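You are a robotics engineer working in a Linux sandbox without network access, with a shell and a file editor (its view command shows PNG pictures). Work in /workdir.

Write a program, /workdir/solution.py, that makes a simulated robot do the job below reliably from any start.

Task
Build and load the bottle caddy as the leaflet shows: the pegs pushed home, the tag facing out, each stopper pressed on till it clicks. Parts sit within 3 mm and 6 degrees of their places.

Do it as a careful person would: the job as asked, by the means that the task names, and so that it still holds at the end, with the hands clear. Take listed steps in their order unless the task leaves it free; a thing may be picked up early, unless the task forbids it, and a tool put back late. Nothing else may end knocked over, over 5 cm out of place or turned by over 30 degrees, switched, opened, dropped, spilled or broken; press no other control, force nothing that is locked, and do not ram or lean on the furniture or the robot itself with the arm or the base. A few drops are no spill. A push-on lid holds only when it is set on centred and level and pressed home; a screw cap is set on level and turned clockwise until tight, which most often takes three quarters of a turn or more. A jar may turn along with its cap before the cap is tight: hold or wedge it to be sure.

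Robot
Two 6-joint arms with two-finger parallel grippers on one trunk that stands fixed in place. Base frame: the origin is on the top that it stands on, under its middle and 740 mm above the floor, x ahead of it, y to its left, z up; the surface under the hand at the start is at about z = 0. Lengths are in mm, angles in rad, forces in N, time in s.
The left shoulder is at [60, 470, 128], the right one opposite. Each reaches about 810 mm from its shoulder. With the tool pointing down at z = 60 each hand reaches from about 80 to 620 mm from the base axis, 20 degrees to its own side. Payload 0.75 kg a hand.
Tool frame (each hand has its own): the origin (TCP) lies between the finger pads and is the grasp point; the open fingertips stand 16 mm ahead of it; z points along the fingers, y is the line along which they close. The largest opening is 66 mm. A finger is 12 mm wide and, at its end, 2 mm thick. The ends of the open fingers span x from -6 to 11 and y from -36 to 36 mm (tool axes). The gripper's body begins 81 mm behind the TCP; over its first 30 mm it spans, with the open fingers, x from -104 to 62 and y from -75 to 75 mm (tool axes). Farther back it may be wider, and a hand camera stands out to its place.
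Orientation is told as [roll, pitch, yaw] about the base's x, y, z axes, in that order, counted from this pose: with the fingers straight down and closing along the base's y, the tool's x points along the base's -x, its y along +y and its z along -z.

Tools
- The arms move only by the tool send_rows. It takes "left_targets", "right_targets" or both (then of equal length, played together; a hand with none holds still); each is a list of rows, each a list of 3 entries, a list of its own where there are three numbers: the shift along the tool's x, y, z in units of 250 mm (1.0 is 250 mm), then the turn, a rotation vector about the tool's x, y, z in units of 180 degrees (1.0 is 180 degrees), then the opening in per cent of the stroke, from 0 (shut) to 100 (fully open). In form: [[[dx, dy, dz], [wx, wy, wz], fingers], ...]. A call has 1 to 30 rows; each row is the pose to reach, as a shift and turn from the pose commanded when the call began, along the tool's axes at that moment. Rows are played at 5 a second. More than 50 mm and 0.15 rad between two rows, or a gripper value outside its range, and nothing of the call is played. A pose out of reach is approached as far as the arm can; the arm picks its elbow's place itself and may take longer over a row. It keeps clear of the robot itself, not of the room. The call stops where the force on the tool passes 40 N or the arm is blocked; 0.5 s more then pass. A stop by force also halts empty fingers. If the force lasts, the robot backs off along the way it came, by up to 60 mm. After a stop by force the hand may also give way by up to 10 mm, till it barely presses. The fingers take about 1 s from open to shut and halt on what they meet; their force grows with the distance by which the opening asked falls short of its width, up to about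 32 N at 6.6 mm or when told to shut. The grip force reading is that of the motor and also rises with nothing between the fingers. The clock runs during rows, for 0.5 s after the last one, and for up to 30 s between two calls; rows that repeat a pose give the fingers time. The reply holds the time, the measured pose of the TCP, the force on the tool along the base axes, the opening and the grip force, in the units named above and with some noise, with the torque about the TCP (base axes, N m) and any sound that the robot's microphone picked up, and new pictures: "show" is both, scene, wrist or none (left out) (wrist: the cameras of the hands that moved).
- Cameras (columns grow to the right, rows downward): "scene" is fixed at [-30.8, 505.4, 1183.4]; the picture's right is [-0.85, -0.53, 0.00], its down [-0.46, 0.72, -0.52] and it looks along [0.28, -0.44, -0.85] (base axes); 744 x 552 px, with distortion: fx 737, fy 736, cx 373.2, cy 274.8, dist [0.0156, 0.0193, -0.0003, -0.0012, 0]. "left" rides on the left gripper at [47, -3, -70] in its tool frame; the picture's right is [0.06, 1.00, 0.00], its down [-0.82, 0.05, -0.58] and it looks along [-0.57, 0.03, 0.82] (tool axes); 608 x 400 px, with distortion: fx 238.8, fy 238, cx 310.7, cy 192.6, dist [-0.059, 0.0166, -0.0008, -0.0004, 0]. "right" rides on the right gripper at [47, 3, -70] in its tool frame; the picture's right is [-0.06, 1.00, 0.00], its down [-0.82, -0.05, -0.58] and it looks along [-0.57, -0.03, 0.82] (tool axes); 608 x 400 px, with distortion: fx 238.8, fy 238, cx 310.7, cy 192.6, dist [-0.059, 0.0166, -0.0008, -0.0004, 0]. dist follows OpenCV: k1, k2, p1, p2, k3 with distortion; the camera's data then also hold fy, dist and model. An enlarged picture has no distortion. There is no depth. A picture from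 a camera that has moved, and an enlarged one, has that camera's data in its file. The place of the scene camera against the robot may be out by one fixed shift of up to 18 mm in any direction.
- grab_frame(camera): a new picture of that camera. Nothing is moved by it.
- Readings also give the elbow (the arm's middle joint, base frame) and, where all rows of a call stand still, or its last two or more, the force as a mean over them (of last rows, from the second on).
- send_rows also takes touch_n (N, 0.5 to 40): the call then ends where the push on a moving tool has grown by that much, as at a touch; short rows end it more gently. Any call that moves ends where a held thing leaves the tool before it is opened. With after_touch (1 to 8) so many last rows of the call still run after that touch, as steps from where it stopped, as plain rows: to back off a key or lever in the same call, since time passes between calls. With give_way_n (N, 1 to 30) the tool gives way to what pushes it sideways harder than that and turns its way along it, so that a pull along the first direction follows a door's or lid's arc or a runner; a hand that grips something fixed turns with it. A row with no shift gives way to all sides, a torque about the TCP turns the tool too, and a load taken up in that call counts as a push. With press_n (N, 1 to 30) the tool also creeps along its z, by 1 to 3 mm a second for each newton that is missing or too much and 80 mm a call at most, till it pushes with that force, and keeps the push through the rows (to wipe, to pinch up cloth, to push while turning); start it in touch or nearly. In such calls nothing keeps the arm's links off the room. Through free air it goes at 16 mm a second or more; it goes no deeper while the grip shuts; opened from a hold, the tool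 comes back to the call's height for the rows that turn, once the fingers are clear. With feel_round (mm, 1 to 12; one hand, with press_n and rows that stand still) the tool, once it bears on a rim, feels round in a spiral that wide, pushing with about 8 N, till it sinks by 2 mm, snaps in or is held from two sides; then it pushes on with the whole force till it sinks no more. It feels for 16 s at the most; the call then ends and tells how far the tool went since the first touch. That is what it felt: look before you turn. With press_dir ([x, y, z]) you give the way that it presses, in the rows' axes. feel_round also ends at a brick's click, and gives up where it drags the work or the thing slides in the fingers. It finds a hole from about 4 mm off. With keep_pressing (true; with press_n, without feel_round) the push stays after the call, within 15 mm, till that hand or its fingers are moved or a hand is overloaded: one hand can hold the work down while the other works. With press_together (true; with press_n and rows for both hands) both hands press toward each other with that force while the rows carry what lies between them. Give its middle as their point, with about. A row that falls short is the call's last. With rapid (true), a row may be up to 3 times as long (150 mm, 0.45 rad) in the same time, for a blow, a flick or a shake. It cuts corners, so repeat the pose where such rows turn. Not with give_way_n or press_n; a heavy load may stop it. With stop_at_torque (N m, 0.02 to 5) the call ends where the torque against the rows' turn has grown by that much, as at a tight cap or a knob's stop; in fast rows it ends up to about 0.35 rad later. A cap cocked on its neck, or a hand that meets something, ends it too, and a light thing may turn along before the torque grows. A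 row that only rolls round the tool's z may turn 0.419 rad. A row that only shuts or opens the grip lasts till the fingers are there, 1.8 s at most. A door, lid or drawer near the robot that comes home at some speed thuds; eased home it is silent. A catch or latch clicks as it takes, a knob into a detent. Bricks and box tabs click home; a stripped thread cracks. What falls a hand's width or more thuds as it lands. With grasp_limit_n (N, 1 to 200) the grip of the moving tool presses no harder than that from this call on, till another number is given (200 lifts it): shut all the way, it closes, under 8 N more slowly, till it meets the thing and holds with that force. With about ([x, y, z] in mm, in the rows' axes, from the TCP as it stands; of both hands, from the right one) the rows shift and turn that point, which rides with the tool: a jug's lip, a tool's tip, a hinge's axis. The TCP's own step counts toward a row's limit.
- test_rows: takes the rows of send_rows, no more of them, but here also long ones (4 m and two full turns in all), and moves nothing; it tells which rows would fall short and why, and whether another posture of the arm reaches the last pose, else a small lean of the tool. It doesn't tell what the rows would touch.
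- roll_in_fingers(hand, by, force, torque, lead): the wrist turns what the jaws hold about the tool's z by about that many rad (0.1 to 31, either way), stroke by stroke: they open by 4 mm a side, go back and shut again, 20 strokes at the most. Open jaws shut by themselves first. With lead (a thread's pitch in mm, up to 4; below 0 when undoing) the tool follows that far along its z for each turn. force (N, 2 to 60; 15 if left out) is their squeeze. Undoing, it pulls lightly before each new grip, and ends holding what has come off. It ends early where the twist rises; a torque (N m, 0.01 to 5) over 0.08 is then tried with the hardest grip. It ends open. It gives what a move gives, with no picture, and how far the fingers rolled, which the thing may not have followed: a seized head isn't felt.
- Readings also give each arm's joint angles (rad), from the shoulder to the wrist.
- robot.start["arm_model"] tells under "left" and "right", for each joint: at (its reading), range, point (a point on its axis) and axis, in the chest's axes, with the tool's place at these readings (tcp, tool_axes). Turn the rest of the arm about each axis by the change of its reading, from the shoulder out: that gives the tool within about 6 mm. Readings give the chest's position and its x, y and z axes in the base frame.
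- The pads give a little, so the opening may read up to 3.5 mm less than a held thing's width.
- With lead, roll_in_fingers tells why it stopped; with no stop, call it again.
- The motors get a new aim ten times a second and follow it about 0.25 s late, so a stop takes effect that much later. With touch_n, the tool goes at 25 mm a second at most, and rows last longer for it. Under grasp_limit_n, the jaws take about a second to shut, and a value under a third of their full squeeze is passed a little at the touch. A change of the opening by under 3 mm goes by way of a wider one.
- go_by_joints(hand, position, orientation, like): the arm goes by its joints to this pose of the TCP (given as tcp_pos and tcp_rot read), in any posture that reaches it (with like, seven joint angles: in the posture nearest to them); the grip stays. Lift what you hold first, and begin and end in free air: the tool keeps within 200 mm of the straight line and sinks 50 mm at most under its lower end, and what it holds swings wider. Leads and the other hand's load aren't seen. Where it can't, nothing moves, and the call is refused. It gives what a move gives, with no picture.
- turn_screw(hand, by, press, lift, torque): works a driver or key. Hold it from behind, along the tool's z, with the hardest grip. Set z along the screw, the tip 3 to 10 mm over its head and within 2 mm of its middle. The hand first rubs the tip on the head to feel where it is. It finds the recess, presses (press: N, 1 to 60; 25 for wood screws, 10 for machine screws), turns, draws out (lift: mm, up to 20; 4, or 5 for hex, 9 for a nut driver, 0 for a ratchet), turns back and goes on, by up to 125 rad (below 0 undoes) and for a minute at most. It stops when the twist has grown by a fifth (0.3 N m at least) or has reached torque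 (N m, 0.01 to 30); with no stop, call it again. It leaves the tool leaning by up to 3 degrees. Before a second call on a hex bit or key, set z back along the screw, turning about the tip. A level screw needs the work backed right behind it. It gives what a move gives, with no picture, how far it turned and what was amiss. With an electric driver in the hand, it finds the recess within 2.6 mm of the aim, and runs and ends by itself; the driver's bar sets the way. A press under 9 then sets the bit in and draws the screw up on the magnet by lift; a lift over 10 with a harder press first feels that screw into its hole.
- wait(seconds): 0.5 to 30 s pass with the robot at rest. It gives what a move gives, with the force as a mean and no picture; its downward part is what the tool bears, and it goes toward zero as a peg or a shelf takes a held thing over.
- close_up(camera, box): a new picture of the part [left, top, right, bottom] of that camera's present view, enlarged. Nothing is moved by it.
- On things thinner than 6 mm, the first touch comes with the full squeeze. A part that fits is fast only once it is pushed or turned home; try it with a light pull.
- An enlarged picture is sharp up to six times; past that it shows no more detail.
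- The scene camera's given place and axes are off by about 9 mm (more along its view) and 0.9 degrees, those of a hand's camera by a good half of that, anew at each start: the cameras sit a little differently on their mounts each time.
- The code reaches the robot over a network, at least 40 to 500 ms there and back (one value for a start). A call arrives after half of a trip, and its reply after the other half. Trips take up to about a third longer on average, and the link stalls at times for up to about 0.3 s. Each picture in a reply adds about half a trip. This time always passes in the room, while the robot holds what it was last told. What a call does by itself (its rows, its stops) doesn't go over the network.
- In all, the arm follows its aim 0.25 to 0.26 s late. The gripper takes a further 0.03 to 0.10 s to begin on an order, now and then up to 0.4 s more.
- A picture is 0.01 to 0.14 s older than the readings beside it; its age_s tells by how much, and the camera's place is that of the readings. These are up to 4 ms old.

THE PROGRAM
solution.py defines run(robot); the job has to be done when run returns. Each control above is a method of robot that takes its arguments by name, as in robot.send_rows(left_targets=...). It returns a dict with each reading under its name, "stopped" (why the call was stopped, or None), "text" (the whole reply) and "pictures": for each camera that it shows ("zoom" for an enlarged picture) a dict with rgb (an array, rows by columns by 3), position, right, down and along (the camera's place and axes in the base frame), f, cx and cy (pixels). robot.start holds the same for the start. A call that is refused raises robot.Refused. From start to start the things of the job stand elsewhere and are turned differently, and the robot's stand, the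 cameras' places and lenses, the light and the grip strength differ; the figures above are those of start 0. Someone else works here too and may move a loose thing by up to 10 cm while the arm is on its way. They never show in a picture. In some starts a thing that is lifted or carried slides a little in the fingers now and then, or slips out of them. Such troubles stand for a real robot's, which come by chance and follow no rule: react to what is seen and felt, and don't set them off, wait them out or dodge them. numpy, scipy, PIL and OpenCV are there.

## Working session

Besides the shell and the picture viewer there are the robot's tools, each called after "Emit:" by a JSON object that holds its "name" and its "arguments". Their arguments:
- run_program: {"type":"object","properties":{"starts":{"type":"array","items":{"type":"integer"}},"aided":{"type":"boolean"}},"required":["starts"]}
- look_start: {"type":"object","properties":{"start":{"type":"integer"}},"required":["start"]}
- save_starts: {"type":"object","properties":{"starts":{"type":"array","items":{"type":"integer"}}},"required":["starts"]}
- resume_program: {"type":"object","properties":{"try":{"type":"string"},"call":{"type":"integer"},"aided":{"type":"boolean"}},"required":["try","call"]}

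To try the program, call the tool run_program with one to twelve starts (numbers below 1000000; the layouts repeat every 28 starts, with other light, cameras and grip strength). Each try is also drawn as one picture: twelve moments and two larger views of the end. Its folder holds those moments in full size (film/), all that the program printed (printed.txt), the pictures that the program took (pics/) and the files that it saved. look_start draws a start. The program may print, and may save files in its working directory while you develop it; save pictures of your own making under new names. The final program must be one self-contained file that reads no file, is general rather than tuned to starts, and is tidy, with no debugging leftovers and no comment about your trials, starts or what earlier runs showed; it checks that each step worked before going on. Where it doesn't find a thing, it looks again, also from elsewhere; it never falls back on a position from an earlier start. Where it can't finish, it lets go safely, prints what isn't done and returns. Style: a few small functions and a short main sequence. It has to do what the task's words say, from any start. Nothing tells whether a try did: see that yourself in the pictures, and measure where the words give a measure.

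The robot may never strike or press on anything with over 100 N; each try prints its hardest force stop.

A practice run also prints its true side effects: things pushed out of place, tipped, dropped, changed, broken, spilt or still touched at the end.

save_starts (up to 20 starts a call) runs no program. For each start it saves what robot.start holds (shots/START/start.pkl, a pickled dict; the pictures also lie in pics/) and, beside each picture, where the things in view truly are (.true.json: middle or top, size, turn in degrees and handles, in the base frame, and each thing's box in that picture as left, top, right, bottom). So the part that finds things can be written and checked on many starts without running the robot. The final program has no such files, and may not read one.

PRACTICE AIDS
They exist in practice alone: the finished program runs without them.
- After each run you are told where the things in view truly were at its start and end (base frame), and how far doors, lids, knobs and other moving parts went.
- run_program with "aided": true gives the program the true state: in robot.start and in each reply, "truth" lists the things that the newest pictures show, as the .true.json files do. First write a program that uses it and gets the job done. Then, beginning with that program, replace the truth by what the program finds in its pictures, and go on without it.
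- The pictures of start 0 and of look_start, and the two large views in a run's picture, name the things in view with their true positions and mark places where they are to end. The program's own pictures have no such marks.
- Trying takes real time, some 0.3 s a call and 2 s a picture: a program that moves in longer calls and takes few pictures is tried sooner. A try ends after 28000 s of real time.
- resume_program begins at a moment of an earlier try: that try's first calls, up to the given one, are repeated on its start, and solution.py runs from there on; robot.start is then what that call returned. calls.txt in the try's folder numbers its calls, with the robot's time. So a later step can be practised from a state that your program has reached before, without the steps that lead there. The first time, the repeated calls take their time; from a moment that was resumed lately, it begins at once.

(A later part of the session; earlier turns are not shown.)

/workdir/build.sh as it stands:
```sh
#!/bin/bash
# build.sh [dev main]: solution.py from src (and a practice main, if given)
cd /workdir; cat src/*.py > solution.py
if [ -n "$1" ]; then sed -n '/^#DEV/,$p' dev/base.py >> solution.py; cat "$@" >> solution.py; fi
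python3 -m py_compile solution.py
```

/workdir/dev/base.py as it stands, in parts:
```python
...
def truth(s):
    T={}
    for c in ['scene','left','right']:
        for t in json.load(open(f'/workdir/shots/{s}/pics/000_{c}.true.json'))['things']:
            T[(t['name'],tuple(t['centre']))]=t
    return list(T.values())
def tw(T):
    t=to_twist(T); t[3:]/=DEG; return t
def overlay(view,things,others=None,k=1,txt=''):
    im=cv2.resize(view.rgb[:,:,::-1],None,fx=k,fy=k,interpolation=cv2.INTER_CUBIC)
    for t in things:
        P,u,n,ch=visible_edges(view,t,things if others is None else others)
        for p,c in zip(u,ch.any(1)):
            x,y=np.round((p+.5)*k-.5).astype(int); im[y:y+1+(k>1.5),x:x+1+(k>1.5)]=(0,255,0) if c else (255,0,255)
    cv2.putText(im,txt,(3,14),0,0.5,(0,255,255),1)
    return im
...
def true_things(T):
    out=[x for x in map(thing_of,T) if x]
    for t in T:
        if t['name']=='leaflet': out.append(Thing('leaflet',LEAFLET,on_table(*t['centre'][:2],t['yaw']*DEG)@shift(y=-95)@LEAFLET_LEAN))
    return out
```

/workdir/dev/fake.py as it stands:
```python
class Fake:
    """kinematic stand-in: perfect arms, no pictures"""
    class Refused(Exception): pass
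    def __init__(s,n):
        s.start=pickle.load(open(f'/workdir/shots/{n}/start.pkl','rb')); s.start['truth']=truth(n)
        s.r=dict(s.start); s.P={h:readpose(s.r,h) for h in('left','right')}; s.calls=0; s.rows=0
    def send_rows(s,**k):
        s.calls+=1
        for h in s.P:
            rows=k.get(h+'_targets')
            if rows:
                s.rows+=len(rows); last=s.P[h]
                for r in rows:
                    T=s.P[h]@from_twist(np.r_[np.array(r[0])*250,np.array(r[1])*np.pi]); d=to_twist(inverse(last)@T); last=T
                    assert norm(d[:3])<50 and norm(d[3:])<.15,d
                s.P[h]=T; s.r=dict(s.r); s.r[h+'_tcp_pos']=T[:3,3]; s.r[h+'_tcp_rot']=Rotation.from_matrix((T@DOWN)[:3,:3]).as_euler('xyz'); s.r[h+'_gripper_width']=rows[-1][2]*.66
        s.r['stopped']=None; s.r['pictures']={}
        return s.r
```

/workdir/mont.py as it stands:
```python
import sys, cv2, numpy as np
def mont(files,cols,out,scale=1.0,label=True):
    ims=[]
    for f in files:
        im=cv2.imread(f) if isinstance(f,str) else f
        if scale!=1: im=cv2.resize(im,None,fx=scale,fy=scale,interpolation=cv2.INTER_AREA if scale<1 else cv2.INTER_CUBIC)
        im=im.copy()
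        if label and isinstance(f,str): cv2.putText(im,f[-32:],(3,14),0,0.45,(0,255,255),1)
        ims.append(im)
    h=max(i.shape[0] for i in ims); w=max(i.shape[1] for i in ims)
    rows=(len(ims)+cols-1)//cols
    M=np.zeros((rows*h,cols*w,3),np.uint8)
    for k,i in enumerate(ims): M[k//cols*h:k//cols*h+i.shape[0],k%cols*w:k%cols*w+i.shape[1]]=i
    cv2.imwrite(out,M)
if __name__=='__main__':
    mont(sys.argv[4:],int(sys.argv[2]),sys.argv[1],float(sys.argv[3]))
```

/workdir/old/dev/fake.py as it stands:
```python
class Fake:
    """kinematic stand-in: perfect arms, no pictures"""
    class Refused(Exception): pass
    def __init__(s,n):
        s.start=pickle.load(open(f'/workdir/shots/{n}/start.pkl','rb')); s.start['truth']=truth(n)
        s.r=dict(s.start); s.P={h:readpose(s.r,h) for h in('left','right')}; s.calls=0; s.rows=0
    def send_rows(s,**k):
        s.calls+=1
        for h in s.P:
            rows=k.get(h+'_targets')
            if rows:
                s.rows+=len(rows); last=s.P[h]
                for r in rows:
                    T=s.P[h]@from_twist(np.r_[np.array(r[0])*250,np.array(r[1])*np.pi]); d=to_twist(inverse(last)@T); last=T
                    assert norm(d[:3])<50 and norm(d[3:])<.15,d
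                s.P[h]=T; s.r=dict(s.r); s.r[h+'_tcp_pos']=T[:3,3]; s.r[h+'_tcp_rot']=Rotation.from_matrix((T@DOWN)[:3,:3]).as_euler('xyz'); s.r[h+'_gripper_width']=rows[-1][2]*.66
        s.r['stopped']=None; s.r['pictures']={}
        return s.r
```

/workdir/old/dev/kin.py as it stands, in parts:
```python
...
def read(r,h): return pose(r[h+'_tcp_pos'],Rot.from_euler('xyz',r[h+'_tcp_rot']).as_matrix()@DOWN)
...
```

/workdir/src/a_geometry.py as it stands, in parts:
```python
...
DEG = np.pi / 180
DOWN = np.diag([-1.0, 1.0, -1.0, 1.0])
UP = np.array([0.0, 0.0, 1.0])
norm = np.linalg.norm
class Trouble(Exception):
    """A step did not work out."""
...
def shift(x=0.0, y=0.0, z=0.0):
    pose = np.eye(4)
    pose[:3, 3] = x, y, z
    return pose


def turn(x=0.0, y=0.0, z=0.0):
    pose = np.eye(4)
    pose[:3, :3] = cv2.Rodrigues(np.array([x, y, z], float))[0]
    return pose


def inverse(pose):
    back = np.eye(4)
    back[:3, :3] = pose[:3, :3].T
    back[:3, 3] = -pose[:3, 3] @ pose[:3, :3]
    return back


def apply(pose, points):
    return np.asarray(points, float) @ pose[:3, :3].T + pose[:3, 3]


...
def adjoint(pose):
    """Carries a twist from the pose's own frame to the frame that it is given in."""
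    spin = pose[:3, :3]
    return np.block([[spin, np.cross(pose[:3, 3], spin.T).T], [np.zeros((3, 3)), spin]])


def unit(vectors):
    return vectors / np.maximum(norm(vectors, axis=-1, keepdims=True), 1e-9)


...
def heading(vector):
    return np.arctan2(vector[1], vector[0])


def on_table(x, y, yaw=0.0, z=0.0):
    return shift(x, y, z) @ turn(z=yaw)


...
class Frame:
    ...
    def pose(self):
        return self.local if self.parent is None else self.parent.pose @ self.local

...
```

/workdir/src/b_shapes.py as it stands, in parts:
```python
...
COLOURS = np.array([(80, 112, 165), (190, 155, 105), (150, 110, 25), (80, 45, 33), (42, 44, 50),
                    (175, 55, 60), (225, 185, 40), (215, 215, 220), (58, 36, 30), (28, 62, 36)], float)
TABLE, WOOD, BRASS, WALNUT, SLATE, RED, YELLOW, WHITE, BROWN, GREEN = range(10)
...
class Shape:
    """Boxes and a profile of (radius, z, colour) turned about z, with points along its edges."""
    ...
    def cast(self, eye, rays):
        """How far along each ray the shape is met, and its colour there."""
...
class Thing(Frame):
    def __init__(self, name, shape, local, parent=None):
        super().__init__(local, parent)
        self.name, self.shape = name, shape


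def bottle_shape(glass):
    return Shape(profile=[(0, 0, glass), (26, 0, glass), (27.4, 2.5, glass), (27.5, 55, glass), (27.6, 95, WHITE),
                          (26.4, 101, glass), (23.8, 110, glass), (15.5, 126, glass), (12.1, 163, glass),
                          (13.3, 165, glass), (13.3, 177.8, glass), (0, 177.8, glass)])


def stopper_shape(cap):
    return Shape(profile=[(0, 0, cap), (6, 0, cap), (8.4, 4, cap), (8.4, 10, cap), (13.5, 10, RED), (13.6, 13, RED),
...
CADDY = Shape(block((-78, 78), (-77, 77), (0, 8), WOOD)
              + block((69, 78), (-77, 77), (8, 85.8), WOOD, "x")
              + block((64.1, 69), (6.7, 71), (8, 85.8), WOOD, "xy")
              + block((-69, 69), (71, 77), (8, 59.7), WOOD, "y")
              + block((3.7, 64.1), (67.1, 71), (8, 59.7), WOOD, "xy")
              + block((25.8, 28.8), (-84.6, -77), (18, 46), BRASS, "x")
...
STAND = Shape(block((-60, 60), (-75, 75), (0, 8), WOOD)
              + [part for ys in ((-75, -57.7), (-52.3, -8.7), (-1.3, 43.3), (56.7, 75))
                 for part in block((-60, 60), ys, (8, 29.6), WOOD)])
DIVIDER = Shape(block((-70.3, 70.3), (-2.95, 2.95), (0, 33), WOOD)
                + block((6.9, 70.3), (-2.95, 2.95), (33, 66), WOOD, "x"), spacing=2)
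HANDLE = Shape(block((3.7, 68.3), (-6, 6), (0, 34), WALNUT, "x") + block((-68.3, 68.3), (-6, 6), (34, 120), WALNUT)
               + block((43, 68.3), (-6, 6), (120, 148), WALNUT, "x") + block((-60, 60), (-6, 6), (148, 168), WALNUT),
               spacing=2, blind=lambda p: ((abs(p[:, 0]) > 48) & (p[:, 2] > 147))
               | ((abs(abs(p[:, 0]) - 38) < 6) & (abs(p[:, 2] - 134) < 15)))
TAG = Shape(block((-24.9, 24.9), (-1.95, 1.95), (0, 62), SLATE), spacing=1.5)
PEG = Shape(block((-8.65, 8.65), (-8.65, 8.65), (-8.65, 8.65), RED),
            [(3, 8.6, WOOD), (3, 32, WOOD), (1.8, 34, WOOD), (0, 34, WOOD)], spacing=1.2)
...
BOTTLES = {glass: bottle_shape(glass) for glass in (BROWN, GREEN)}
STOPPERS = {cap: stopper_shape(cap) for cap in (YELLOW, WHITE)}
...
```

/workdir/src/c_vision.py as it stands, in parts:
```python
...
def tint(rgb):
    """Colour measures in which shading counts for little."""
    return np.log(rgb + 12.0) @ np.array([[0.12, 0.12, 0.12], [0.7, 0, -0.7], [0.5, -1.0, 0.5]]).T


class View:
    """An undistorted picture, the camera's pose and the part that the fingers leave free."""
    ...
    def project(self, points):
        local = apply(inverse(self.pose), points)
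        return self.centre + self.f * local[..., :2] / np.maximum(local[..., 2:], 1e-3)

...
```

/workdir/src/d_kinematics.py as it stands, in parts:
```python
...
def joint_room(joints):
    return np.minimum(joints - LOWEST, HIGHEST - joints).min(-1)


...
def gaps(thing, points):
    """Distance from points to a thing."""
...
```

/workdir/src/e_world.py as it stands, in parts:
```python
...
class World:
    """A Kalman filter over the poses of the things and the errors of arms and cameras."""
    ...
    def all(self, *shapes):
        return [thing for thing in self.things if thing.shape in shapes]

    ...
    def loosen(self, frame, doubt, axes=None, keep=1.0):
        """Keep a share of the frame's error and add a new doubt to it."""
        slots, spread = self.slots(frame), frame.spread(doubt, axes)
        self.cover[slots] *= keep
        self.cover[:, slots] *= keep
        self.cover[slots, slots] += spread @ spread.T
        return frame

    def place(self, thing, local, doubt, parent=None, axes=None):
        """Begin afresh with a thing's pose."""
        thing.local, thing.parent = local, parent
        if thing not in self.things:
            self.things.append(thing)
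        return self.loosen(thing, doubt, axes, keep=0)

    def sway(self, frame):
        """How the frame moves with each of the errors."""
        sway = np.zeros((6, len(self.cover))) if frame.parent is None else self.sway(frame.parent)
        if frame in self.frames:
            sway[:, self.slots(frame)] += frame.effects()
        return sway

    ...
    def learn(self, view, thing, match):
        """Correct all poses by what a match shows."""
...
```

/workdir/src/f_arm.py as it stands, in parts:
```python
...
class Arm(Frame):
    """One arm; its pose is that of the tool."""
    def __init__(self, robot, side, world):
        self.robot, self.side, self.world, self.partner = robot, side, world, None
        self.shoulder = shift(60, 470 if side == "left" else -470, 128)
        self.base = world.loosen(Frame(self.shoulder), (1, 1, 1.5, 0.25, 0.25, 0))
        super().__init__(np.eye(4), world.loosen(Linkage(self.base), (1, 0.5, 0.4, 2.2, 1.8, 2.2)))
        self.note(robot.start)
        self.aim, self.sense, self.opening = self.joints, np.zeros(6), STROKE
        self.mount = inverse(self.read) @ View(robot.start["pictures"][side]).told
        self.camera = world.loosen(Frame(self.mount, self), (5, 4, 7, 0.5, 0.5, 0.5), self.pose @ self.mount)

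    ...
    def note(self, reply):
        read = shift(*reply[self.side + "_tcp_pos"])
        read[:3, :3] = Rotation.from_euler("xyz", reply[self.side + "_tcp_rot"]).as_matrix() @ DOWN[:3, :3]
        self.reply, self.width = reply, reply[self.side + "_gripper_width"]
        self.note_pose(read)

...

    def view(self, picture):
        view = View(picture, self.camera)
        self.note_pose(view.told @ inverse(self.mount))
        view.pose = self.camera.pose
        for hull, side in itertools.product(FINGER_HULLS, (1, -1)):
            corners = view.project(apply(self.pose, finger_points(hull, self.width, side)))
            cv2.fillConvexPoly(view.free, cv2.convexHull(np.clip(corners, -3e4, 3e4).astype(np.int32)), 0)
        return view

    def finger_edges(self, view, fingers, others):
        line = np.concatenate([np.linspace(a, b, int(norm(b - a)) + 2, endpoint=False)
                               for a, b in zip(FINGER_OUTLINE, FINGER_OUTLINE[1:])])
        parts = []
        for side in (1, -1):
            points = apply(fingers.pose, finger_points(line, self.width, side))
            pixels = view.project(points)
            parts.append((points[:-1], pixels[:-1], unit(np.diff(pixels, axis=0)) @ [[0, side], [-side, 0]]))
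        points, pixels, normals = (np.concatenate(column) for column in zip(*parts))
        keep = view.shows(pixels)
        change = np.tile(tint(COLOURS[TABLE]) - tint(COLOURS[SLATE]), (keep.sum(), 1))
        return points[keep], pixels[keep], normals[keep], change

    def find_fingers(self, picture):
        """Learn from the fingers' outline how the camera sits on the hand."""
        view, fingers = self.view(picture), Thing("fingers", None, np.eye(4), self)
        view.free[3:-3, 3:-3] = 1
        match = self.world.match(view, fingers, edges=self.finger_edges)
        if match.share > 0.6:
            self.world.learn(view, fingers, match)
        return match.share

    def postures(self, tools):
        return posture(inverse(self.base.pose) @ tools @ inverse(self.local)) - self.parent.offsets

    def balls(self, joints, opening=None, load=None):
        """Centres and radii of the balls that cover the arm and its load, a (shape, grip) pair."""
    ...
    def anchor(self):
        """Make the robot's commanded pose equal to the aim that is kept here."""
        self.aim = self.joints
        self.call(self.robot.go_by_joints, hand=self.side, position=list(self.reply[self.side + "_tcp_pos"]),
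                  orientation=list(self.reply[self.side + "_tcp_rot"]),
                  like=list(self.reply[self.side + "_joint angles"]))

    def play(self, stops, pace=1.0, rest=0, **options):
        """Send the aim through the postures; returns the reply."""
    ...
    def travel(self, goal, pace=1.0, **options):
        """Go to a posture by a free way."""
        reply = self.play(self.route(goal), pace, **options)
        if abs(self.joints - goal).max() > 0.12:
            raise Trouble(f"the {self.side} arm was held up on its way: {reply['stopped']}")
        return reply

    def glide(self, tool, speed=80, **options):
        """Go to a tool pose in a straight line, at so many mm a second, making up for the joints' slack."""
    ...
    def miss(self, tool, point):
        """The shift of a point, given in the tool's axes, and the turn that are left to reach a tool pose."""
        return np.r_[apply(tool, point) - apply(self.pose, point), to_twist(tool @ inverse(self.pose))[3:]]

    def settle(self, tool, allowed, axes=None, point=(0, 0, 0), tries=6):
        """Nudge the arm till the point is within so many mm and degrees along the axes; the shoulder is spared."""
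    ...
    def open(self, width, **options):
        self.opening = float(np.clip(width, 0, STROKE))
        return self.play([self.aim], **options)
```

View /workdir/v/a.png

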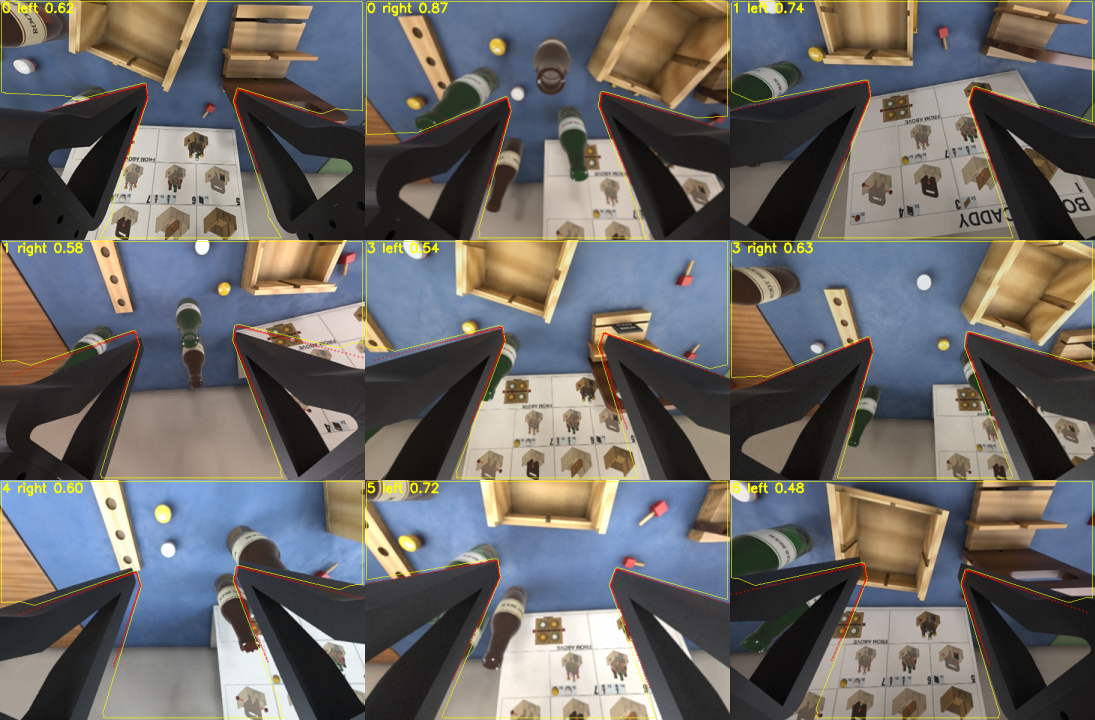

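```bash
cd /workdir && cat > dev/sub.py <<'E'
def sub(f,a,b):
    f='/workdir/'+f; s=open(f).read(); assert s.count(a)==1,(f,a,s.count(a)); open(f,'w').write(s.replace(a,b))
def cut(f,a,b,new):
    f='/workdir/'+f; s=open(f).read(); i=s.index(a); j=s.index(b,i) if b else len(s); open(f,'w').write(s[:i]+new+s[j:])
E
python3 - <<'E'
exec(open('/workdir/dev/sub.py').read())
sub('src/f_arm.py','''        change = np.tile(tint(COLOURS[TABLE]) - tint(COLOURS[SLATE]), (keep.sum(), 1))
        return points[keep], pixels[keep], normals[keep], change
''','''        return points[keep], pixels[keep], normals[keep], np.tile([0.4, 0, 0], (keep.sum(), 1))
''')
sub('src/f_arm.py','''picture):
        """Learn from the fingers' outline how the camera sits on the hand."""
        view, fingers = self.view(picture), Thing("fingers", None, np.eye(4), self)
''','''pictures):
        """Learn how the camera sits on the hand from the dark outline that all these pictures share."""
        grey = np.percentile([picture["rgb"].max(2) for picture in pictures], 60, axis=0)
        view = self.view({**pictures[-1], "rgb": np.dstack([grey] * 3)})
        fingers = Thing("fingers", None, np.eye(4), self)
''')
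sub('src/f_arm.py','''astype(np.int32)), 0)
        return view
''','''astype(np.int32)), 0)
        self.partner.mask(view)
        return view

    def mask(self, view):
        """Mark what this arm hides in another camera's view."""
        centres, radii = self.balls(self.joints)
        for pixel, local, radius in zip(view.project(centres), apply(inverse(view.pose), centres), radii):
            if local[2] > radius and abs(pixel).max() < 1e4:
                size = (1.15 * radius + 3) * view.f * norm(local) / local[2] ** 2
                cv2.circle(view.free, tuple(pixel.astype(int).tolist()), int(size), 0, -1)

    def zoom(self, points, margin):
        """An enlarged view of the points with so many mm around them."""
        local = apply(inverse(self.camera.pose), points)
        flat = local[:, :2] / np.maximum(local[:, 2:], 20)
        pixels = self.lens.centre + self.lens.f * flat / (1 + 0.045 * (flat ** 2).sum(1, keepdims=True))
        size = np.array(self.lens.free.shape[::-1])
        low, high = np.clip([pixels.min(0), pixels.max(0)], 0, size)
        half = size / 2 * np.clip(((high - low + 2 * margin * self.lens.f / local[:, 2].mean()) / size).max(), 0.17, 1)
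        middle = np.clip((low + high) / 2, half, size - half)
        box = np.round(np.r_[middle - half, middle + half]).astype(int).tolist()
        return self.view(self.robot.close_up(camera=self.side, box=box)["pictures"]["zoom"])
''')
sub('src/f_arm.py','''        self.mount = inverse(self.read) @ View(robot.start["pictures"][side]).told
''','''        self.lens = View(robot.start["pictures"][side])
        self.mount = inverse(self.read) @ self.lens.told
''')
sub('src/b_shapes.py','''        self.name, self.shape = name, shape
''','''        self.name, self.shape = name, shape

    @property
    def corners(self):
        return apply(self.pose, list(itertools.product(*self.shape.bounds.T)))

    @property
    def middle(self):
        return apply(self.pose, self.shape.bounds.mean(0))
''')
open('/workdir/src/e_world.py','a').write('''
    def observe(self, view, thing, doubt=0):
        """Learn from a view of a thing that may have moved by the doubt; tells whether it was seen."""
        match = self.match(view, thing, doubt)
        if match.share < 0.55 or match.count < 20 or match.surprise > 5:
            return False
        self.learn(view, self.loosen(thing, doubt), match)
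        return True
''')
E
cat > src/g_look.py <<'E'


# ---------------------------------------------------------------- choosing where to look from and how to grip

SIGHT_LINE = shift(47, 0, -70) @ turn(y=-10 * DEG)
HOVER = 70.0


def aiming(eye, spot, roll):
    """The tool pose that shows a spot in the part of the picture which the fingers leave free."""
    along = unit(np.subtract(spot, eye))
    lean = turn(*unit(np.cross(-UP, along)) * np.arccos(-along[2]))
    return shift(*eye) @ lean @ turn(z=roll) @ DOWN @ inverse(SIGHT_LINE)


def park(arm):
    arm.travel(arm.postures(arm.shoulder @ shift(230, 0, 200) @ DOWN))


def strain(arm, tools, opening=None, ignore=(), partner=False, least=2.0):
    """How awkward each tool pose is; without end if it is out of reach or too near to something."""
    joints = arm.postures(tools)
    spare = joint_room(joints)
    cost = np.full(spare.shape, np.inf)
    if (spare > 0).any():
        room = arm.room(joints[spare > 0], opening, ignore=ignore, partner=partner) - least
        cost[spare > 0] = np.where(room > 0, np.exp(-abs(room) / 6) + np.exp(-spare[spare > 0] / 0.2), np.inf)
    return cost


def view_from_aside(arm, points, wanted=None, distance=300):
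    """Bring the camera to where it sees the points freely, if possible along one of the wanted directions."""
    chance, spot = np.random.default_rng(len(arm.reply["text"])), np.mean(points, axis=0)
    ways = unit(chance.normal(size=(900, 3)))
    ways = ways[ways[:, 2] > 0.25]
    eyes = spot + ways * distance * chance.uniform(0.85, 1.3, (len(ways), 1))
    rolls = np.arctan2(-ways[:, 1], -ways[:, 0]) + chance.normal(size=len(ways)) * ways[:, 2] ** 4 * 2
    tools = np.array([aiming(eye, spot, roll) for eye, roll in zip(eyes, rolls)])
    cost = strain(arm, tools, partner=True, least=25) + 0.15 * norm(arm.postures(tools) - arm.joints, axis=1)
    if wanted is not None:
        cost += 6 * (1 - (ways @ np.transpose(wanted)).max(1))
    centres, radii = arm.partner.balls(arm.partner.joints)
    best = np.argsort(cost)[:30]
    for k in best:
        rays = points - eyes[k]
        nearest = eyes[k] + np.clip((centres - eyes[k]) @ rays.T / (rays ** 2).sum(1), 0, 1)[..., None] * rays
        hidden = (norm(nearest - centres[:, None], axis=2) < radii[:, None] + 3).any(0)
        for thing in arm.world.things:
            if gaps(thing, points).min() > 3:
                hidden |= thing.shape.cast(apply(inverse(thing.pose), eyes[k]), rays @ thing.pose[:3, :3])[0] < 1
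        cost[k] += 8 * hidden.mean()
    if not np.isfinite(cost.min()):
        raise Trouble(f"the {arm.side} camera can't get a view")
    arm.travel(arm.postures(tools[best[np.argmin(cost[best])]]), rest=1)


def best_grip(arm, thing, grips, opening, lift, targets, way_out):
    """The cost, grip and target with which the arm best takes the thing and brings it to one of the targets."""
    costs, grips = np.array([cost for cost, _ in grips]), np.array([grip for _, grip in grips])
    picks = thing.pose @ grips
    for tools in (picks, picks @ shift(z=-HOVER), shift(z=lift) @ picks):
        costs = costs + strain(arm, tools, opening, [thing])
    costs = np.tile(costs, (len(targets), 1))
    places = np.array(targets)[:, None] @ grips
    for tools in (shift(*way_out) @ places, places, places @ shift(z=-30)):
        left = np.isfinite(costs)
        costs[left] += strain(arm, tools[left], opening - 10, [thing])
    target, grip = np.unravel_index(costs.argmin(), costs.shape)
    return costs[target, grip], grips[grip], targets[target]


def board_grips(spots, leans=(0, 15, 30, 45)):
    """Grips on a board's top edge, each with its cost."""
    return [((lean / 30) ** 2, shift(x, 0, z) @ turn(y=lean * DEG) @ turn(z=flip) @ DOWN)
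            for x, z in spots for lean in {*leans, *np.negative(leans)} for flip in (0, np.pi)]


def survey(arm):
    """Pictures of the arm's half of the table from high above."""
    side, pictures = np.sign(arm.shoulder[1, 3]), []
    for eye, spot, roll in (((300, 470, 410), (300, 500), -90), ((320, 330, 410), (320, 320), -90),
                            ((280, 230, 420), (280, 150), -90), ((280, 130, 410), (290, 0), -90),
                            ((170, 150, 410), (140, 150), 0), ((200, 260, 430), (320, 170), 0),
                            ((290, 130, 420), (500, 190), 10)):
        tool = aiming(np.multiply(eye, (1, side, 1)), (spot[0], side * spot[1], 0), side * roll * DEG)
        pictures.append(arm.play([arm.postures(tool)], rest=2, show="wrist")["pictures"][arm.side])
    park(arm)
    return pictures
E
cat >> dev/base.py <<'E'
class Counted:
    def __init__(s,r,n=0): s.r=r; s.n=n; s.start=r.start; s.Refused=r.Refused; s.last=r.start
    def __getattr__(s,k):
        f=getattr(s.r,k)
        def g(**a):
            s.n+=1; s.last=f(**a); return s.last
        return g
def _ids():
    G=globals(); D={k:v for k,v in G.items() if isinstance(v,(Shape,Thing)) and k.isupper() or isinstance(v,type) and v.__module__==Shape.__module__ or type(v)==type(_ids) and v.__module__==Shape.__module__}
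    D.update({f'B{k}':v for k,v in BOTTLES.items()}); D.update({f'S{k}':v for k,v in STOPPERS.items()}); return D
def save(name,robot,obj):
    D={id(v):k for k,v in _ids().items()}; D[id(robot)]='robot'
    class P(pickle.Pickler):
        def persistent_id(s,o): return D.get(id(o))
    with open(f'{name}.ck','wb') as f: P(f).dump((robot.n,obj))
    open('ck.txt','a').write(f'{name} {robot.n}\n')
def load(path,robot):
    D=_ids(); D['robot']=robot
    class U(pickle.Unpickler):
        def persistent_load(s,k): return D[k]
    n,obj=U(open(path,'rb')).load()
    if robot is not None: robot.n=n
    return obj
def say(*a): print(*a,file=open('log.txt','a'))
def snap(name,view,things,world):
    im=overlay(view,things,world.things,1,name); im[cv2.Canny(view.free*255,1,2)>0]=(0,255,255); cv2.imwrite(f'o_{name}.png',im)
E
cat > dev/t1.py <<'E'
exec(open('/workdir/dev/base.py').read()); exec(open('/workdir/dev/fake.py').read())
robot=Fake(0); w=World(); L,R=Arm(robot,'left',w),Arm(robot,'right',w); L.partner,R.partner=R,L
park(L);park(R)
for eye, spot, roll in (((300, 470, 410), (300, 500), -90), ((320, 330, 410), (320, 320), -90),
                            ((280, 230, 420), (280, 150), -90), ((280, 130, 410), (290, 0), -90),
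                            ((170, 150, 410), (140, 150), 0), ((200, 260, 430), (320, 170), 0),
                            ((290, 130, 420), (500, 190), 10)):
    T=aiming(eye,(*spot,0),roll*DEG); q=L.postures(T); m=[]
    for s in range(28):
        w.things[5:]=true_things(truth(s)); m.append(L.room(q))
    print(T[:3,3],q,round(joint_room(q),2),round(min(m)))
for s in range(28):
    w.things[5:]=true_things(truth(s)); c=w.all(CADDY)[0]; out=[]
    for S,G,lift,yaw,up in ((DIVIDER,board_grips([(17,58),(-17,58)]),35,90,62),(HANDLE,board_grips([(0,165)]),35,0,88)):
        out.append(best_grip(L,w.all(S)[0],G,30,lift,[c.pose@on_table(0,0,(yaw+k)*DEG,8) for k in(0,180)],(0,0,up))[0])
    print(s,c.pose[:2,3].round(),round(heading(c.pose[:3,0])/DEG),np.array(out),end=' | ' if s%2==0 else '\n')
E
python3 dev/t1.py
```

```text
[300.   441.59 330.62] [-0.31 -0.31  1.57  0.25  1.95  1.35] 0.18 82
[320.   294.   333.76] [-0.67 -0.04  1.26  0.13  2.01  0.95] 0.12 88
[280.   182.05 350.65] [-0.91  0.1   1.02 -0.01  2.01  0.65] 0.12 87
[281.67  74.17 346.84] [-1.04  0.44  0.53 -0.05  2.05  0.5 ] 0.08 70
[198.41 150.   330.62] [-1.04  0.1   1.12 -0.24  2.04 -1.14] 0.09 87
[253.23 245.68 366.2 ] [-0.81 -0.25  1.39 -0.07  1.8  -0.82] 0.33 84
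[354.13 144.65 367.26] [-0.97  0.44  0.47  0.35  2.12 -0.95] 0.01 70
0 [300.   2.] 67 [ inf 0.83] | 1 [229.   6.] 178 [inf 0.6]
2 [191.  56.] -97 [ inf 0.38] | 3 [237.  10.] -108 [ inf 0.46]
4 [271.  62.] 121 [ inf 0.37] | 5 [206.  15.] -97 [ inf 0.41]
6 [380.  54.] 81 [ inf 0.76] | 7 [275. -20.] -116 [ inf 1.19]
8 [370.  64.] -129 [ inf 1.27] | 9 [375.  48.] 93 [ inf 0.61]
10 [246.  74.] -168 [ inf 0.41] | 11 [259.  97.] -93 [ inf 0.36]
12 [250. -35.] -118 [ inf 1.21] | 13 [322.  27.] -97 [ inf 0.65]
14 [408. -54.] 145 [ inf 3.27] | 15 [311.  26.] -165 [ inf 1.21]
16 [296.  86.] -100 [ inf 0.43] | 17 [154. -19.] 77 [ inf 0.39]
18 [150.  46.] 90 [ inf 0.45] | 19 [245. -16.] 6 [ inf 1.51]
20 [340.   8.] -108 [ inf 1.29] | 21 [197.  57.] 37 [ inf 0.42]
22 [235.  31.] -78 [ inf 0.37] | 23 [224. -51.] -138 [ inf 1.82]
24 [191.  77.] -150 [ inf 0.38] | 25 [362.  46.] 115 [ inf 0.48]
26 [299.  60.] -75 [ inf 0.41] | 27 [324.  72.] -174 [inf 0.5]
```

```bash
cd /workdir && cat > dev/t1.py <<'E'
exec(open('/workdir/dev/base.py').read()); exec(open('/workdir/dev/fake.py').read())
robot=Fake(0); w=World(); L,R=Arm(robot,'left',w),Arm(robot,'right',w); L.partner,R.partner=R,L
park(L);park(R)
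for s in range(28):
    w.things[5:]=true_things(truth(s)); c=w.all(CADDY)[0]; out=[]
    for z in (8,16):
        k,g,t=best_grip(L,w.all(DIVIDER)[0],board_grips([(x*k,61) for x in(17,35,45,55,64) for k in(1,-1)],(0,15,25,35,45,55,65)),26,35,[c.pose@on_table(0,0,(90+k)*DEG,z) for k in(0,180)],(0,0,70-z))
        out+=[k,g[0,3],np.arcsin(g[0,2])/DEG]
    print(s,np.array(out).round(1),end=' | ' if s%2==0 else '\n')
E
python3 dev/t1.py; ls runs
```

```text
0 [  3.7 -64.   35.    3.1 -64.   35. ] | 1 [  4.7  64.  -35.    4.1  64.  -35. ]
2 [  3.9  64.  -35.    3.3  64.  -35. ] | 3 [  3.5 -64.   35.    3.  -64.   35. ]
4 [  3.9 -64.   35.    3.3  64.  -25. ] | 5 [  4.5  64.  -25.    3.8 -64.   35. ]
6 [  3.7 -64.   35.    3.1 -64.   35. ] | 7 [  3.7 -64.   35.    3.2 -64.   35. ]
8 [  4.6 -64.   35.    4.  -64.   35. ] | 9 [  4.1  64.  -25.    3.4  64.  -25. ]
10 [inf 17.  0. inf 17.  0.] | 11 [  3.9  64.  -25.    3.2  64.  -25. ]
12 [  3.6 -64.   35.    3.1 -64.   35. ] | 13 [  4.3  55.  -35.    3.6  64.  -25. ]
14 [inf 17.  0. inf 17.  0.] | 15 [  4.6 -64.   35.    4.  -64.   35. ]
16 [  3.6 -64.   35.    3.  -64.   35. ] | 17 [inf 17.  0. inf 17.  0.]
18 [ inf  17.   0.   4. -64.  25.] | 19 [inf 17.  0. inf 17.  0.]
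20 [  3.6 -64.   35.    3.  -64.   35. ] | 21 [  4.5 -64.   35.    3.9 -64.   35. ]
22 [  4.   64.  -25.    3.3  64.  -25. ] | 23 [  3.9 -64.   35.    3.3 -64.   25. ]
24 [  4.5 -64.   25.    3.9 -64.   25. ] | 25 [  4.  -64.   35.    3.5 -64.   35. ]
26 [  3.7 -64.   35.    3.2 -64.   25. ] | 27 [  4.4 -64.   25.    3.8 -64.   25. ]
003_start12
004_start1
004_start12
004_start21
004_start7
005_start1
005_start12
005_start2
006_start12
007_start11
008_start0
008_start1
008_start10
008_start16
009_start0
009_start1
009_start10
009_start16
```

```bash
cd /workdir && cat > dev/m_common.py <<'E'
def aided_setup(robot):
    w=World(); L,R=Arm(robot,'left',w),Arm(robot,'right',w); L.partner,R.partner=R,L
    T={}
    def gather(r):
        for t in r.get('truth') or []: T[(t['name'],tuple(t['centre']))]=t
    gather(robot.start)
    call=Arm.call
    def spy(s,c,**k):
        r=call(s,c,**k); gather(r); return r
    Arm.call=spy
    for a in(L,R):
        a.anchor(); say('anchor',a.reply['text'][-300:],(a.joints-a.aim)*1e3)
        a.glide(shift(*(a.shoulder[:2,3]+unit((a.pose-a.shoulder)[:2,3])*380),330)@DOWN,200)
    park(L);park(R)
    pics={a:survey(a) for a in(L,R)}
    Arm.call=call
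    pickle.dump((robot.start,pics[L],pics[R],list(T.values())),open('survey.pkl','wb'))
    for t in true_things(T.values()): w.place(t,t.pose,(1.5,1.5,.2,1,1,1) if t.shape in(DIVIDER,HANDLE,TAG) else (1.5,1.5,.2,.1,.1,1))
    for a in(L,R):
        say('fingers',a.find_fingers(pics[a]),tw(inverse(a.mount)@a.camera.local))
        for p in pics[a][3:]+pics[a][:3]:
            v=a.view(p); say([t.name[:9] for S in (CADDY,STAND,*BOTTLES.values(),*STOPPERS.values(),HANDLE,DIVIDER,TAG,PEG) for t in w.all(S) if w.observe(v,t)])
        a.note(a.reply); say(a.parent.offsets/DEG,tw(inverse(a.mount)@a.camera.local))
    return w,L,R
def sd(w,f,g):
    S=adjoint(inverse(f.pose))@(w.sway(f)-w.sway(g)); return np.sqrt(np.diag(S@w.cover@S.T))/np.repeat([1,DEG],3)
def see(name,a,things,doubts,margin=15):
    w=a.world; v=a.zoom(np.concatenate([t.corners for t in things]),margin)
    for t,d in zip(things,doubts):
        m=w.match(v,t,d); say(name,t.name,'share %.2f n %d'%(m.share,m.count),tw(inverse(t.pose)@m.found.pose),w.observe(v,t,d))
    snap(name,v,things,w)
E
cat > dev/m_div.py <<'E'
def run(robot):
    robot=Counted(robot); w,L,R=aided_setup(robot); save('survey',robot,(w,L,R))
    c,d=w.all(CADDY)[0],w.all(DIVIDER)[0]
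    k,g,t=best_grip(L,d,board_grips([(x*k,61) for x in(55,62) for k in(1,-1)],(25,35,45)),26,35,[c.pose@on_table(0,0,(90+k)*DEG,10) for k in(0,180)],(0,0,60))
    seat=inverse(c.pose)@t; say(k,tw(g))
    L.opening=50; L.travel(L.postures(d.pose@g@shift(z=-HOVER)),rest=1)
    see('hover',L,[d],[NUDGED])
    L.opening=24; L.glide(d.pose@g@shift(z=-22)); say('miss',L.miss(d.pose@g@shift(z=-22),(0,0,0)))
    L.glide(d.pose@g,40); say('miss',L.miss(d.pose@g,(0,0,0))); n=robot.n
    say('settle',L.settle(d.pose@g,np.array([1.5,.8,1.5,1,2,1]),d.pose),robot.n-n,L.miss(d.pose@g,(0,0,0)))
    L.open(0); say('width',L.width,L.reply['left_grasp_force'])
    w.place(d,inverse(L.pose)@d.pose,(2,1,2,2,3,2),L,L.pose)
    L.glide(shift(z=35)@L.pose,40); say('width',L.width)
    above=lambda z:c.pose@seat@shift(z=z-10)@inverse(d.local)
    L.travel(L.postures(above(100)),.6); L.glide(above(72))
    ways=[c.pose[:3,:3]@unit(np.array([.6*i,j,.9])) for i in(1,-1) for j in(1,-1)]
    view_from_aside(R,d.corners,ways,280)
    see('held',R,[c,d],[NUDGED,0]); say('grip',tw(d.local@g),sd(w,d,c))
    robot.grab_frame(camera='right'); robot.grab_frame(camera='left')
    save('div',robot,(w,L,R,seat))
    L.glide(above(64),20); n=robot.n
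    say('settle',L.settle(above(63),np.array([.7,.6,1.5,1,.7,.35]),d.pose,d.local[:3,3],8),robot.n-n)
    see('near',R,[c,d],[NUDGED,(.3,.3,.3,.3,.3,.3)]); say('rel',tw(inverse(c.pose@seat)@d.pose))
    r=L.play([L.aim],rest=1,press_n=10,feel_round=4,press_dir=list(-L.pose[2,:3])); say(r['text'])
    see('felt',R,[c,d],[NUDGED,(2,2,4,2,4,2)]); say('rel',tw(inverse(c.pose@seat)@d.pose),'grip',tw(d.local@g),time.process_time())
E
./build.sh dev/m_common.py dev/m_div.py
```

```text
(no output)
```

Emit:
{"name": "run_program", "arguments": {"starts": [2,7], "aided": true}}

```text
start 2: the program ran to its end; ended at 95 s after 41 calls; force stops 0; side effects: caddy cross is still touched; picture: runs/010_start2/film.png
truly, at the start (base frame, mm): bottle caddy middle [187.0, 56.0, 43.0], turned -97.0 degrees; cross divider middle [261.0, 267.0, 41.0], turned -6.0 degrees; handle board middle [315.0, 262.0, 92.0], turned -96.0 degrees; chalk tag middle [212.0, 273.0, 39.0], turned -96.0 degrees; locking peg middle [37.0, 228.0, 9.0], turned 47.0 degrees; locking peg middle [64.0, 320.0, 9.0], turned -3.0 degrees; small brown bottle middle [315.0, -100.0, 89.0], turned -175.0 degrees; small brown bottle middle [67.0, -119.0, 89.0], turned -85.0 degrees; small green bottle middle [268.0, -242.0, 89.0], turned -67.0 degrees; small green bottle middle [350.0, -454.0, 89.0], turned 108.0 degrees; yellow stopper middle [525.0, -261.0, 14.0], turned -39.0 degrees; yellow stopper middle [231.0, -431.0, 14.0], turned -148.0 degrees; white stopper middle [196.0, -98.0, 14.0], turned -44.0 degrees; white stopper middle [417.0, -263.0, 14.0], turned 1.0 degrees; leaflet middle [484.0, 5.0, 133.0], turned -89.0 degrees; slotted board stand middle [266.0, 267.0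, 15.0], turned -96.0 degrees
truly, at the end (base frame, mm): bottle caddy middle [179.0, 54.0, 43.0], turned -97.0 degrees; cross divider middle [182.0, 54.0, 41.0], turned -98.0 degrees; handle board middle [316.0, 262.0, 92.0], turned -96.0 degrees; chalk tag middle [211.0, 272.0, 39.0], turned -96.0 degrees; locking peg middle [37.0, 228.0, 9.0], turned 47.0 degrees; locking peg middle [64.0, 320.0, 9.0], turned -3.0 degrees; small brown bottle middle [315.0, -100.0, 89.0], turned -175.0 degrees; small brown bottle middle [67.0, -119.0, 89.0], turned -85.0 degrees; small green bottle middle [268.0, -242.0, 89.0], turned -67.0 degrees; small green bottle middle [350.0, -454.0, 89.0], turned 108.0 degrees; yellow stopper middle [231.0, -431.0, 14.0], turned -148.0 degrees; white stopper middle [196.0, -98.0, 14.0], turned -44.0 degrees; white stopper middle [417.0, -263.0, 14.0], turned 1.0 degrees; slotted board stand middle [266.0, 267.0, 15.0], turned -96.0 degrees; leaflet middle [484.0, 5.0, 133.0], turned -89.0 degrees; stopper block middle [238.0, -365.0, 8.0], turned -90.0 degrees

start 7: the program ran to its end; ended at 128 s after 47 calls; force stops 0; side effects: caddy cross is still touched; picture: runs/010_start7/film.png
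truly, at the start (base frame, mm): bottle caddy middle [272.0, -18.0, 43.0], turned -116.0 degrees; cross divider middle [328.0, 276.0, 41.0], turned 2.0 degrees; handle board middle [383.0, 278.0, 92.0], turned -88.0 degrees; chalk tag middle [279.0, 274.0, 39.0], turned -88.0 degrees; locking peg middle [187.0, 466.0, 9.0], turned -148.0 degrees; locking peg middle [423.0, 100.0, 9.0], turned 32.0 degrees; small brown bottle middle [209.0, -188.0, 89.0], turned 3.0 degrees; small brown bottle middle [388.0, -196.0, 89.0], turned 52.0 degrees; small green bottle middle [462.0, -287.0, 89.0], turned 105.0 degrees; small green bottle middle [302.0, -479.0, 89.0], turned -97.0 degrees; yellow stopper middle [422.0, -47.0, 14.0], turned 50.0 degrees; yellow stopper middle [361.0, -291.0, 14.0], turned 57.0 degrees; white stopper middle [399.0, -422.0, 14.0], turned -20.0 degrees; white stopper middle [84.0, -192.0, 14.0], turned -2.0 degrees; slotted board stand middle [333.0, 276.0, 15.0], turned -88.0 degrees; stopper block middle [338.0, -365.0, 8.0], turned -90.0 degrees
truly, at the end (base frame, mm): bottle caddy middle [273.0, -18.0, 43.0], turned -116.0 degrees; cross divider middle [281.0, -26.0, 70.0], turned 65.0 degrees; handle board middle [383.0, 278.0, 92.0], turned -88.0 degrees; chalk tag middle [278.0, 274.0, 39.0], turned -88.0 degrees; locking peg middle [187.0, 466.0, 9.0], turned -148.0 degrees; locking peg middle [423.0, 100.0, 9.0], turned 32.0 degrees; small brown bottle middle [209.0, -188.0, 89.0], turned 3.0 degrees; small brown bottle middle [388.0, -196.0, 89.0], turned 52.0 degrees; small green bottle middle [462.0, -287.0, 89.0], turned 105.0 degrees; small green bottle middle [302.0, -479.0, 89.0], turned -97.0 degrees; yellow stopper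 middle [422.0, -47.0, 14.0], turned 50.0 degrees; yellow stopper middle [361.0, -291.0, 14.0], turned 57.0 degrees; white stopper middle [84.0, -192.0, 14.0], turned -2.0 degrees; slotted board stand middle [333.0, 276.0, 15.0], turned -88.0 degrees; stopper block middle [338.0, -365.0, 8.0], turned -90.0 degrees; leaflet middle [637.0, 78.0, 133.0], turned -87.0 degrees
```

```bash
cd /workdir && cat runs/010_start2/log.txt | grep -v "^right_\|^chest\|elbow"; grep -v "^right_\|^chest\|^left_\|^\[" runs/010_start7/log.txt
```

```text
anchor .3, -0.4, 0.2]
anchor 4, 0.3, 4.4]
fingers 1.0 [ 2.73 -1.12 12.04  0.06  0.45  0.38]
['bottle ca', 'small bro', 'small gre', 'yellow st', 'white sto']
['bottle ca', 'slotted b', 'small bro', 'small gre', 'white sto', 'handle bo', 'chalk tag', 'locking p', 'locking p']
[]
['handle bo']
['bottle ca', 'slotted b', 'small bro', 'small bro', 'small gre', 'handle bo', 'cross div', 'chalk tag']
['bottle ca', 'slotted b', 'small bro', 'small bro', 'small gre', 'small gre', 'yellow st', 'white sto', 'white sto', 'cross div', 'chalk tag', 'locking p', 'locking p']
['bottle ca', 'slotted b', 'small bro', 'small bro', 'small gre', 'yellow st', 'white sto', 'handle bo', 'locking p']
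[ 0.64  0.15 -0.67 -0.5   2.62  0.1 ] [ 2.76 -0.97 11.97  0.15  0.44  0.38]
fingers 0.996031746031746 [-1.76  1.37 -3.99 -0.24  0.28  0.13]
['bottle ca', 'slotted b', 'small bro', 'white sto', 'handle bo', 'cross div', 'chalk tag']
['bottle ca', 'slotted b', 'small bro', 'small bro', 'small gre', 'yellow st', 'yellow st', 'white sto', 'white sto']
['bottle ca', 'slotted b', 'small bro', 'small gre', 'yellow st', 'yellow st', 'white sto', 'handle bo']
['yellow st', 'white sto']
['bottle ca', 'small bro', 'small bro', 'small gre', 'yellow st', 'white sto', 'white sto', 'handle bo', 'locking p']
['bottle ca', 'slotted b', 'small bro', 'small gre', 'yellow st', 'white sto', 'white sto', 'handle bo', 'cross div', 'chalk tag', 'locking p', 'locking p']
['bottle ca', 'slotted b', 'small bro', 'small bro', 'small gre', 'yellow st', 'white sto', 'white sto', 'handle bo', 'cross div', 'chalk tag', 'locking p', 'locking p']
[ 0.7  -0.11 -0.11 -1.85 -1.01  0.37] [-1.99  1.49 -4.07 -0.16  0.43  0.15]
3.765117959115212 [  62.    0.   61.   -0. -145.   -0.]
hover cross divider share 0.00 n 0 [0. 0. 0. 0. 0. 0.] False
miss [-0.26  1.19 -2.48  0.    0.   -0.01]
miss [-0.41  0.07 -0.78  0.    0.01  0.  ]
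settle 0.5284738305930339 0 [-0.41  0.07 -0.78  0.    0.01  0.  ]
width 4.8 30.0
width 4.8
held bottle caddy share 0.98 n 133 [-1.77  0.36  1.64  0.01  0.31 -0.1 ] True
held cross divider share 1.00 n 38 [-1.1   0.06 -1.25 -0.03  0.    0.01] True
grip [-0.92 -1.3   0.99  0.11  0.3  -0.06] [0.42 0.36 0.42 0.22 0.19 0.2 ]
settle 0.24778413100880742 2
near bottle caddy share 0.99 n 133 [-0.02 -0.04  0.08  0.03 -0.   -0.03] True
near cross divider share 0.91 n 33 [ 0.17 -0.28 -0.06  0.02  0.02  0.11] True
rel [ 0.03 -0.06 52.58 -0.02 -0.03  0.03]
time_s: 94.8
left_tcp_pos: [109.8, 54.2, 65.8]
left_tcp_rot: [0.066, 0.625, 3.0]
left_wrist_force: [-4.1, -11.5, 11.2]
left_mean force: [-0.26, -0.95, 9.12]
left_moment: [0.19, -0.27, 0.31]
left_gripper_width: 4.8
left_grasp_force: 30.3
left_joint angles: [1.735, 0.297, 0.0, 1.878, -0.745, 1.044, -1.157]
left joints allow a turn about the tool's z of: [0.349, -0.349]
the left tool went since the first touch: [-9.4, 3.3, -0.8]
felt bottle caddy share 0.99 n 150 [ 2.46 -7.05  0.31  0.04 -0.03 -0.61] True
felt cross divider share 0.00 n 0 [0. 0. 0. 0. 0. 0.] False
rel [ 0.45  1.07 -1.79  1.54  1.4  -0.34] grip [-1.11 -1.36  0.95  0.15  0.3  -0.13] 8.47184357
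anchor , -1.1, -5.1]
anchor 0.4, 0.0, 5.0]
fingers 1.0 [-7.19 -1.64  0.65 -0.1  -0.04 -0.16]
fingers 1.0 [-1.32 -1.73  3.61  0.01  0.23 -0.25]
3.2834823623888294 [ -62.      0.     61.   -175.73    0.    -38.96]
hover cross divider share 0.85 n 13 [-3.94 -2.02 -1.2  -0.78  0.43 -0.76] False
miss [ 0.44  2.59 -1.06  0.01  0.01  0.  ]
miss [-0.59  0.22  0.46 -0.   -0.   -0.  ]
settle 0.7135834597213052 0 [-0.59  0.22  0.46 -0.   -0.   -0.  ]
width 4.9 27.5
width 4.9
held bottle caddy share 0.99 n 170 [-0.74 -2.22  0.24 -0.15  0.2   0.42] True
held cross divider share 1.00 n 50 [-2.79  3.3  -4.2   0.33  0.39  0.96] True
grip [-3.06 -0.65  0.75  0.68 -0.22 -0.45] [0.47 0.32 0.45 0.21 0.21 0.18]
settle 0.7286109105068417 7
near bottle caddy share 0.99 n 171 [-0.02 -0.09 -0.11 -0.02  0.03 -0.  ] True
near cross divider share 1.00 n 45 [-0.23  0.01  0.01 -0.11  0.01  0.02] True
rel [-0.26 -0.42 52.95  0.04 -0.15 -0.02]
time_s: 127.4
left joints allow a turn about the tool's z of: [1.047, -4.887]
the left tool went since the first touch: [0.5, 0.6, -3.3]
felt bottle caddy share 0.99 n 179 [-0.76  1.07 -0.04  0.02  0.01 -0.07] True
felt cross divider share 0.00 n 0 [0. 0. 0. 0. 0. 0.] False
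rel [ 7.24 -6.96 -0.78 -1.73 -2.57  1.11] grip [-3.15 -0.72  0.64  0.6  -0.21 -0.49] 13.102099726
```

```bash
cd /workdir && rm -f v/a.png && python3 mont.py v/a.png 3 0.7 runs/010_start2/o_{hover,near,felt}.png runs/010_start7/o_{hover,near,felt}.png; cat runs/010_start7/ck.txt; tail -12 runs/010_start7/calls.txt | cut -c1-200; head -3 runs/010_start7/calls.txt | cut -c1-200
```

```text
survey 22
div 36
36 94.0 s grab_frame
37 95.3 s send_rows
38 96.4 s send_rows
39 97.4 s send_rows
40 98.4 s send_rows
41 99.5 s send_rows
42 100.5 s send_rows
43 101.5 s send_rows
44 102.5 s send_rows
45 102.8 s close_up
46 127.4 s send_rows
47 127.6 s close_up
1 1.0 s go_by_joints
2 2.5 s send_rows
3 3.5 s go_by_joints
```

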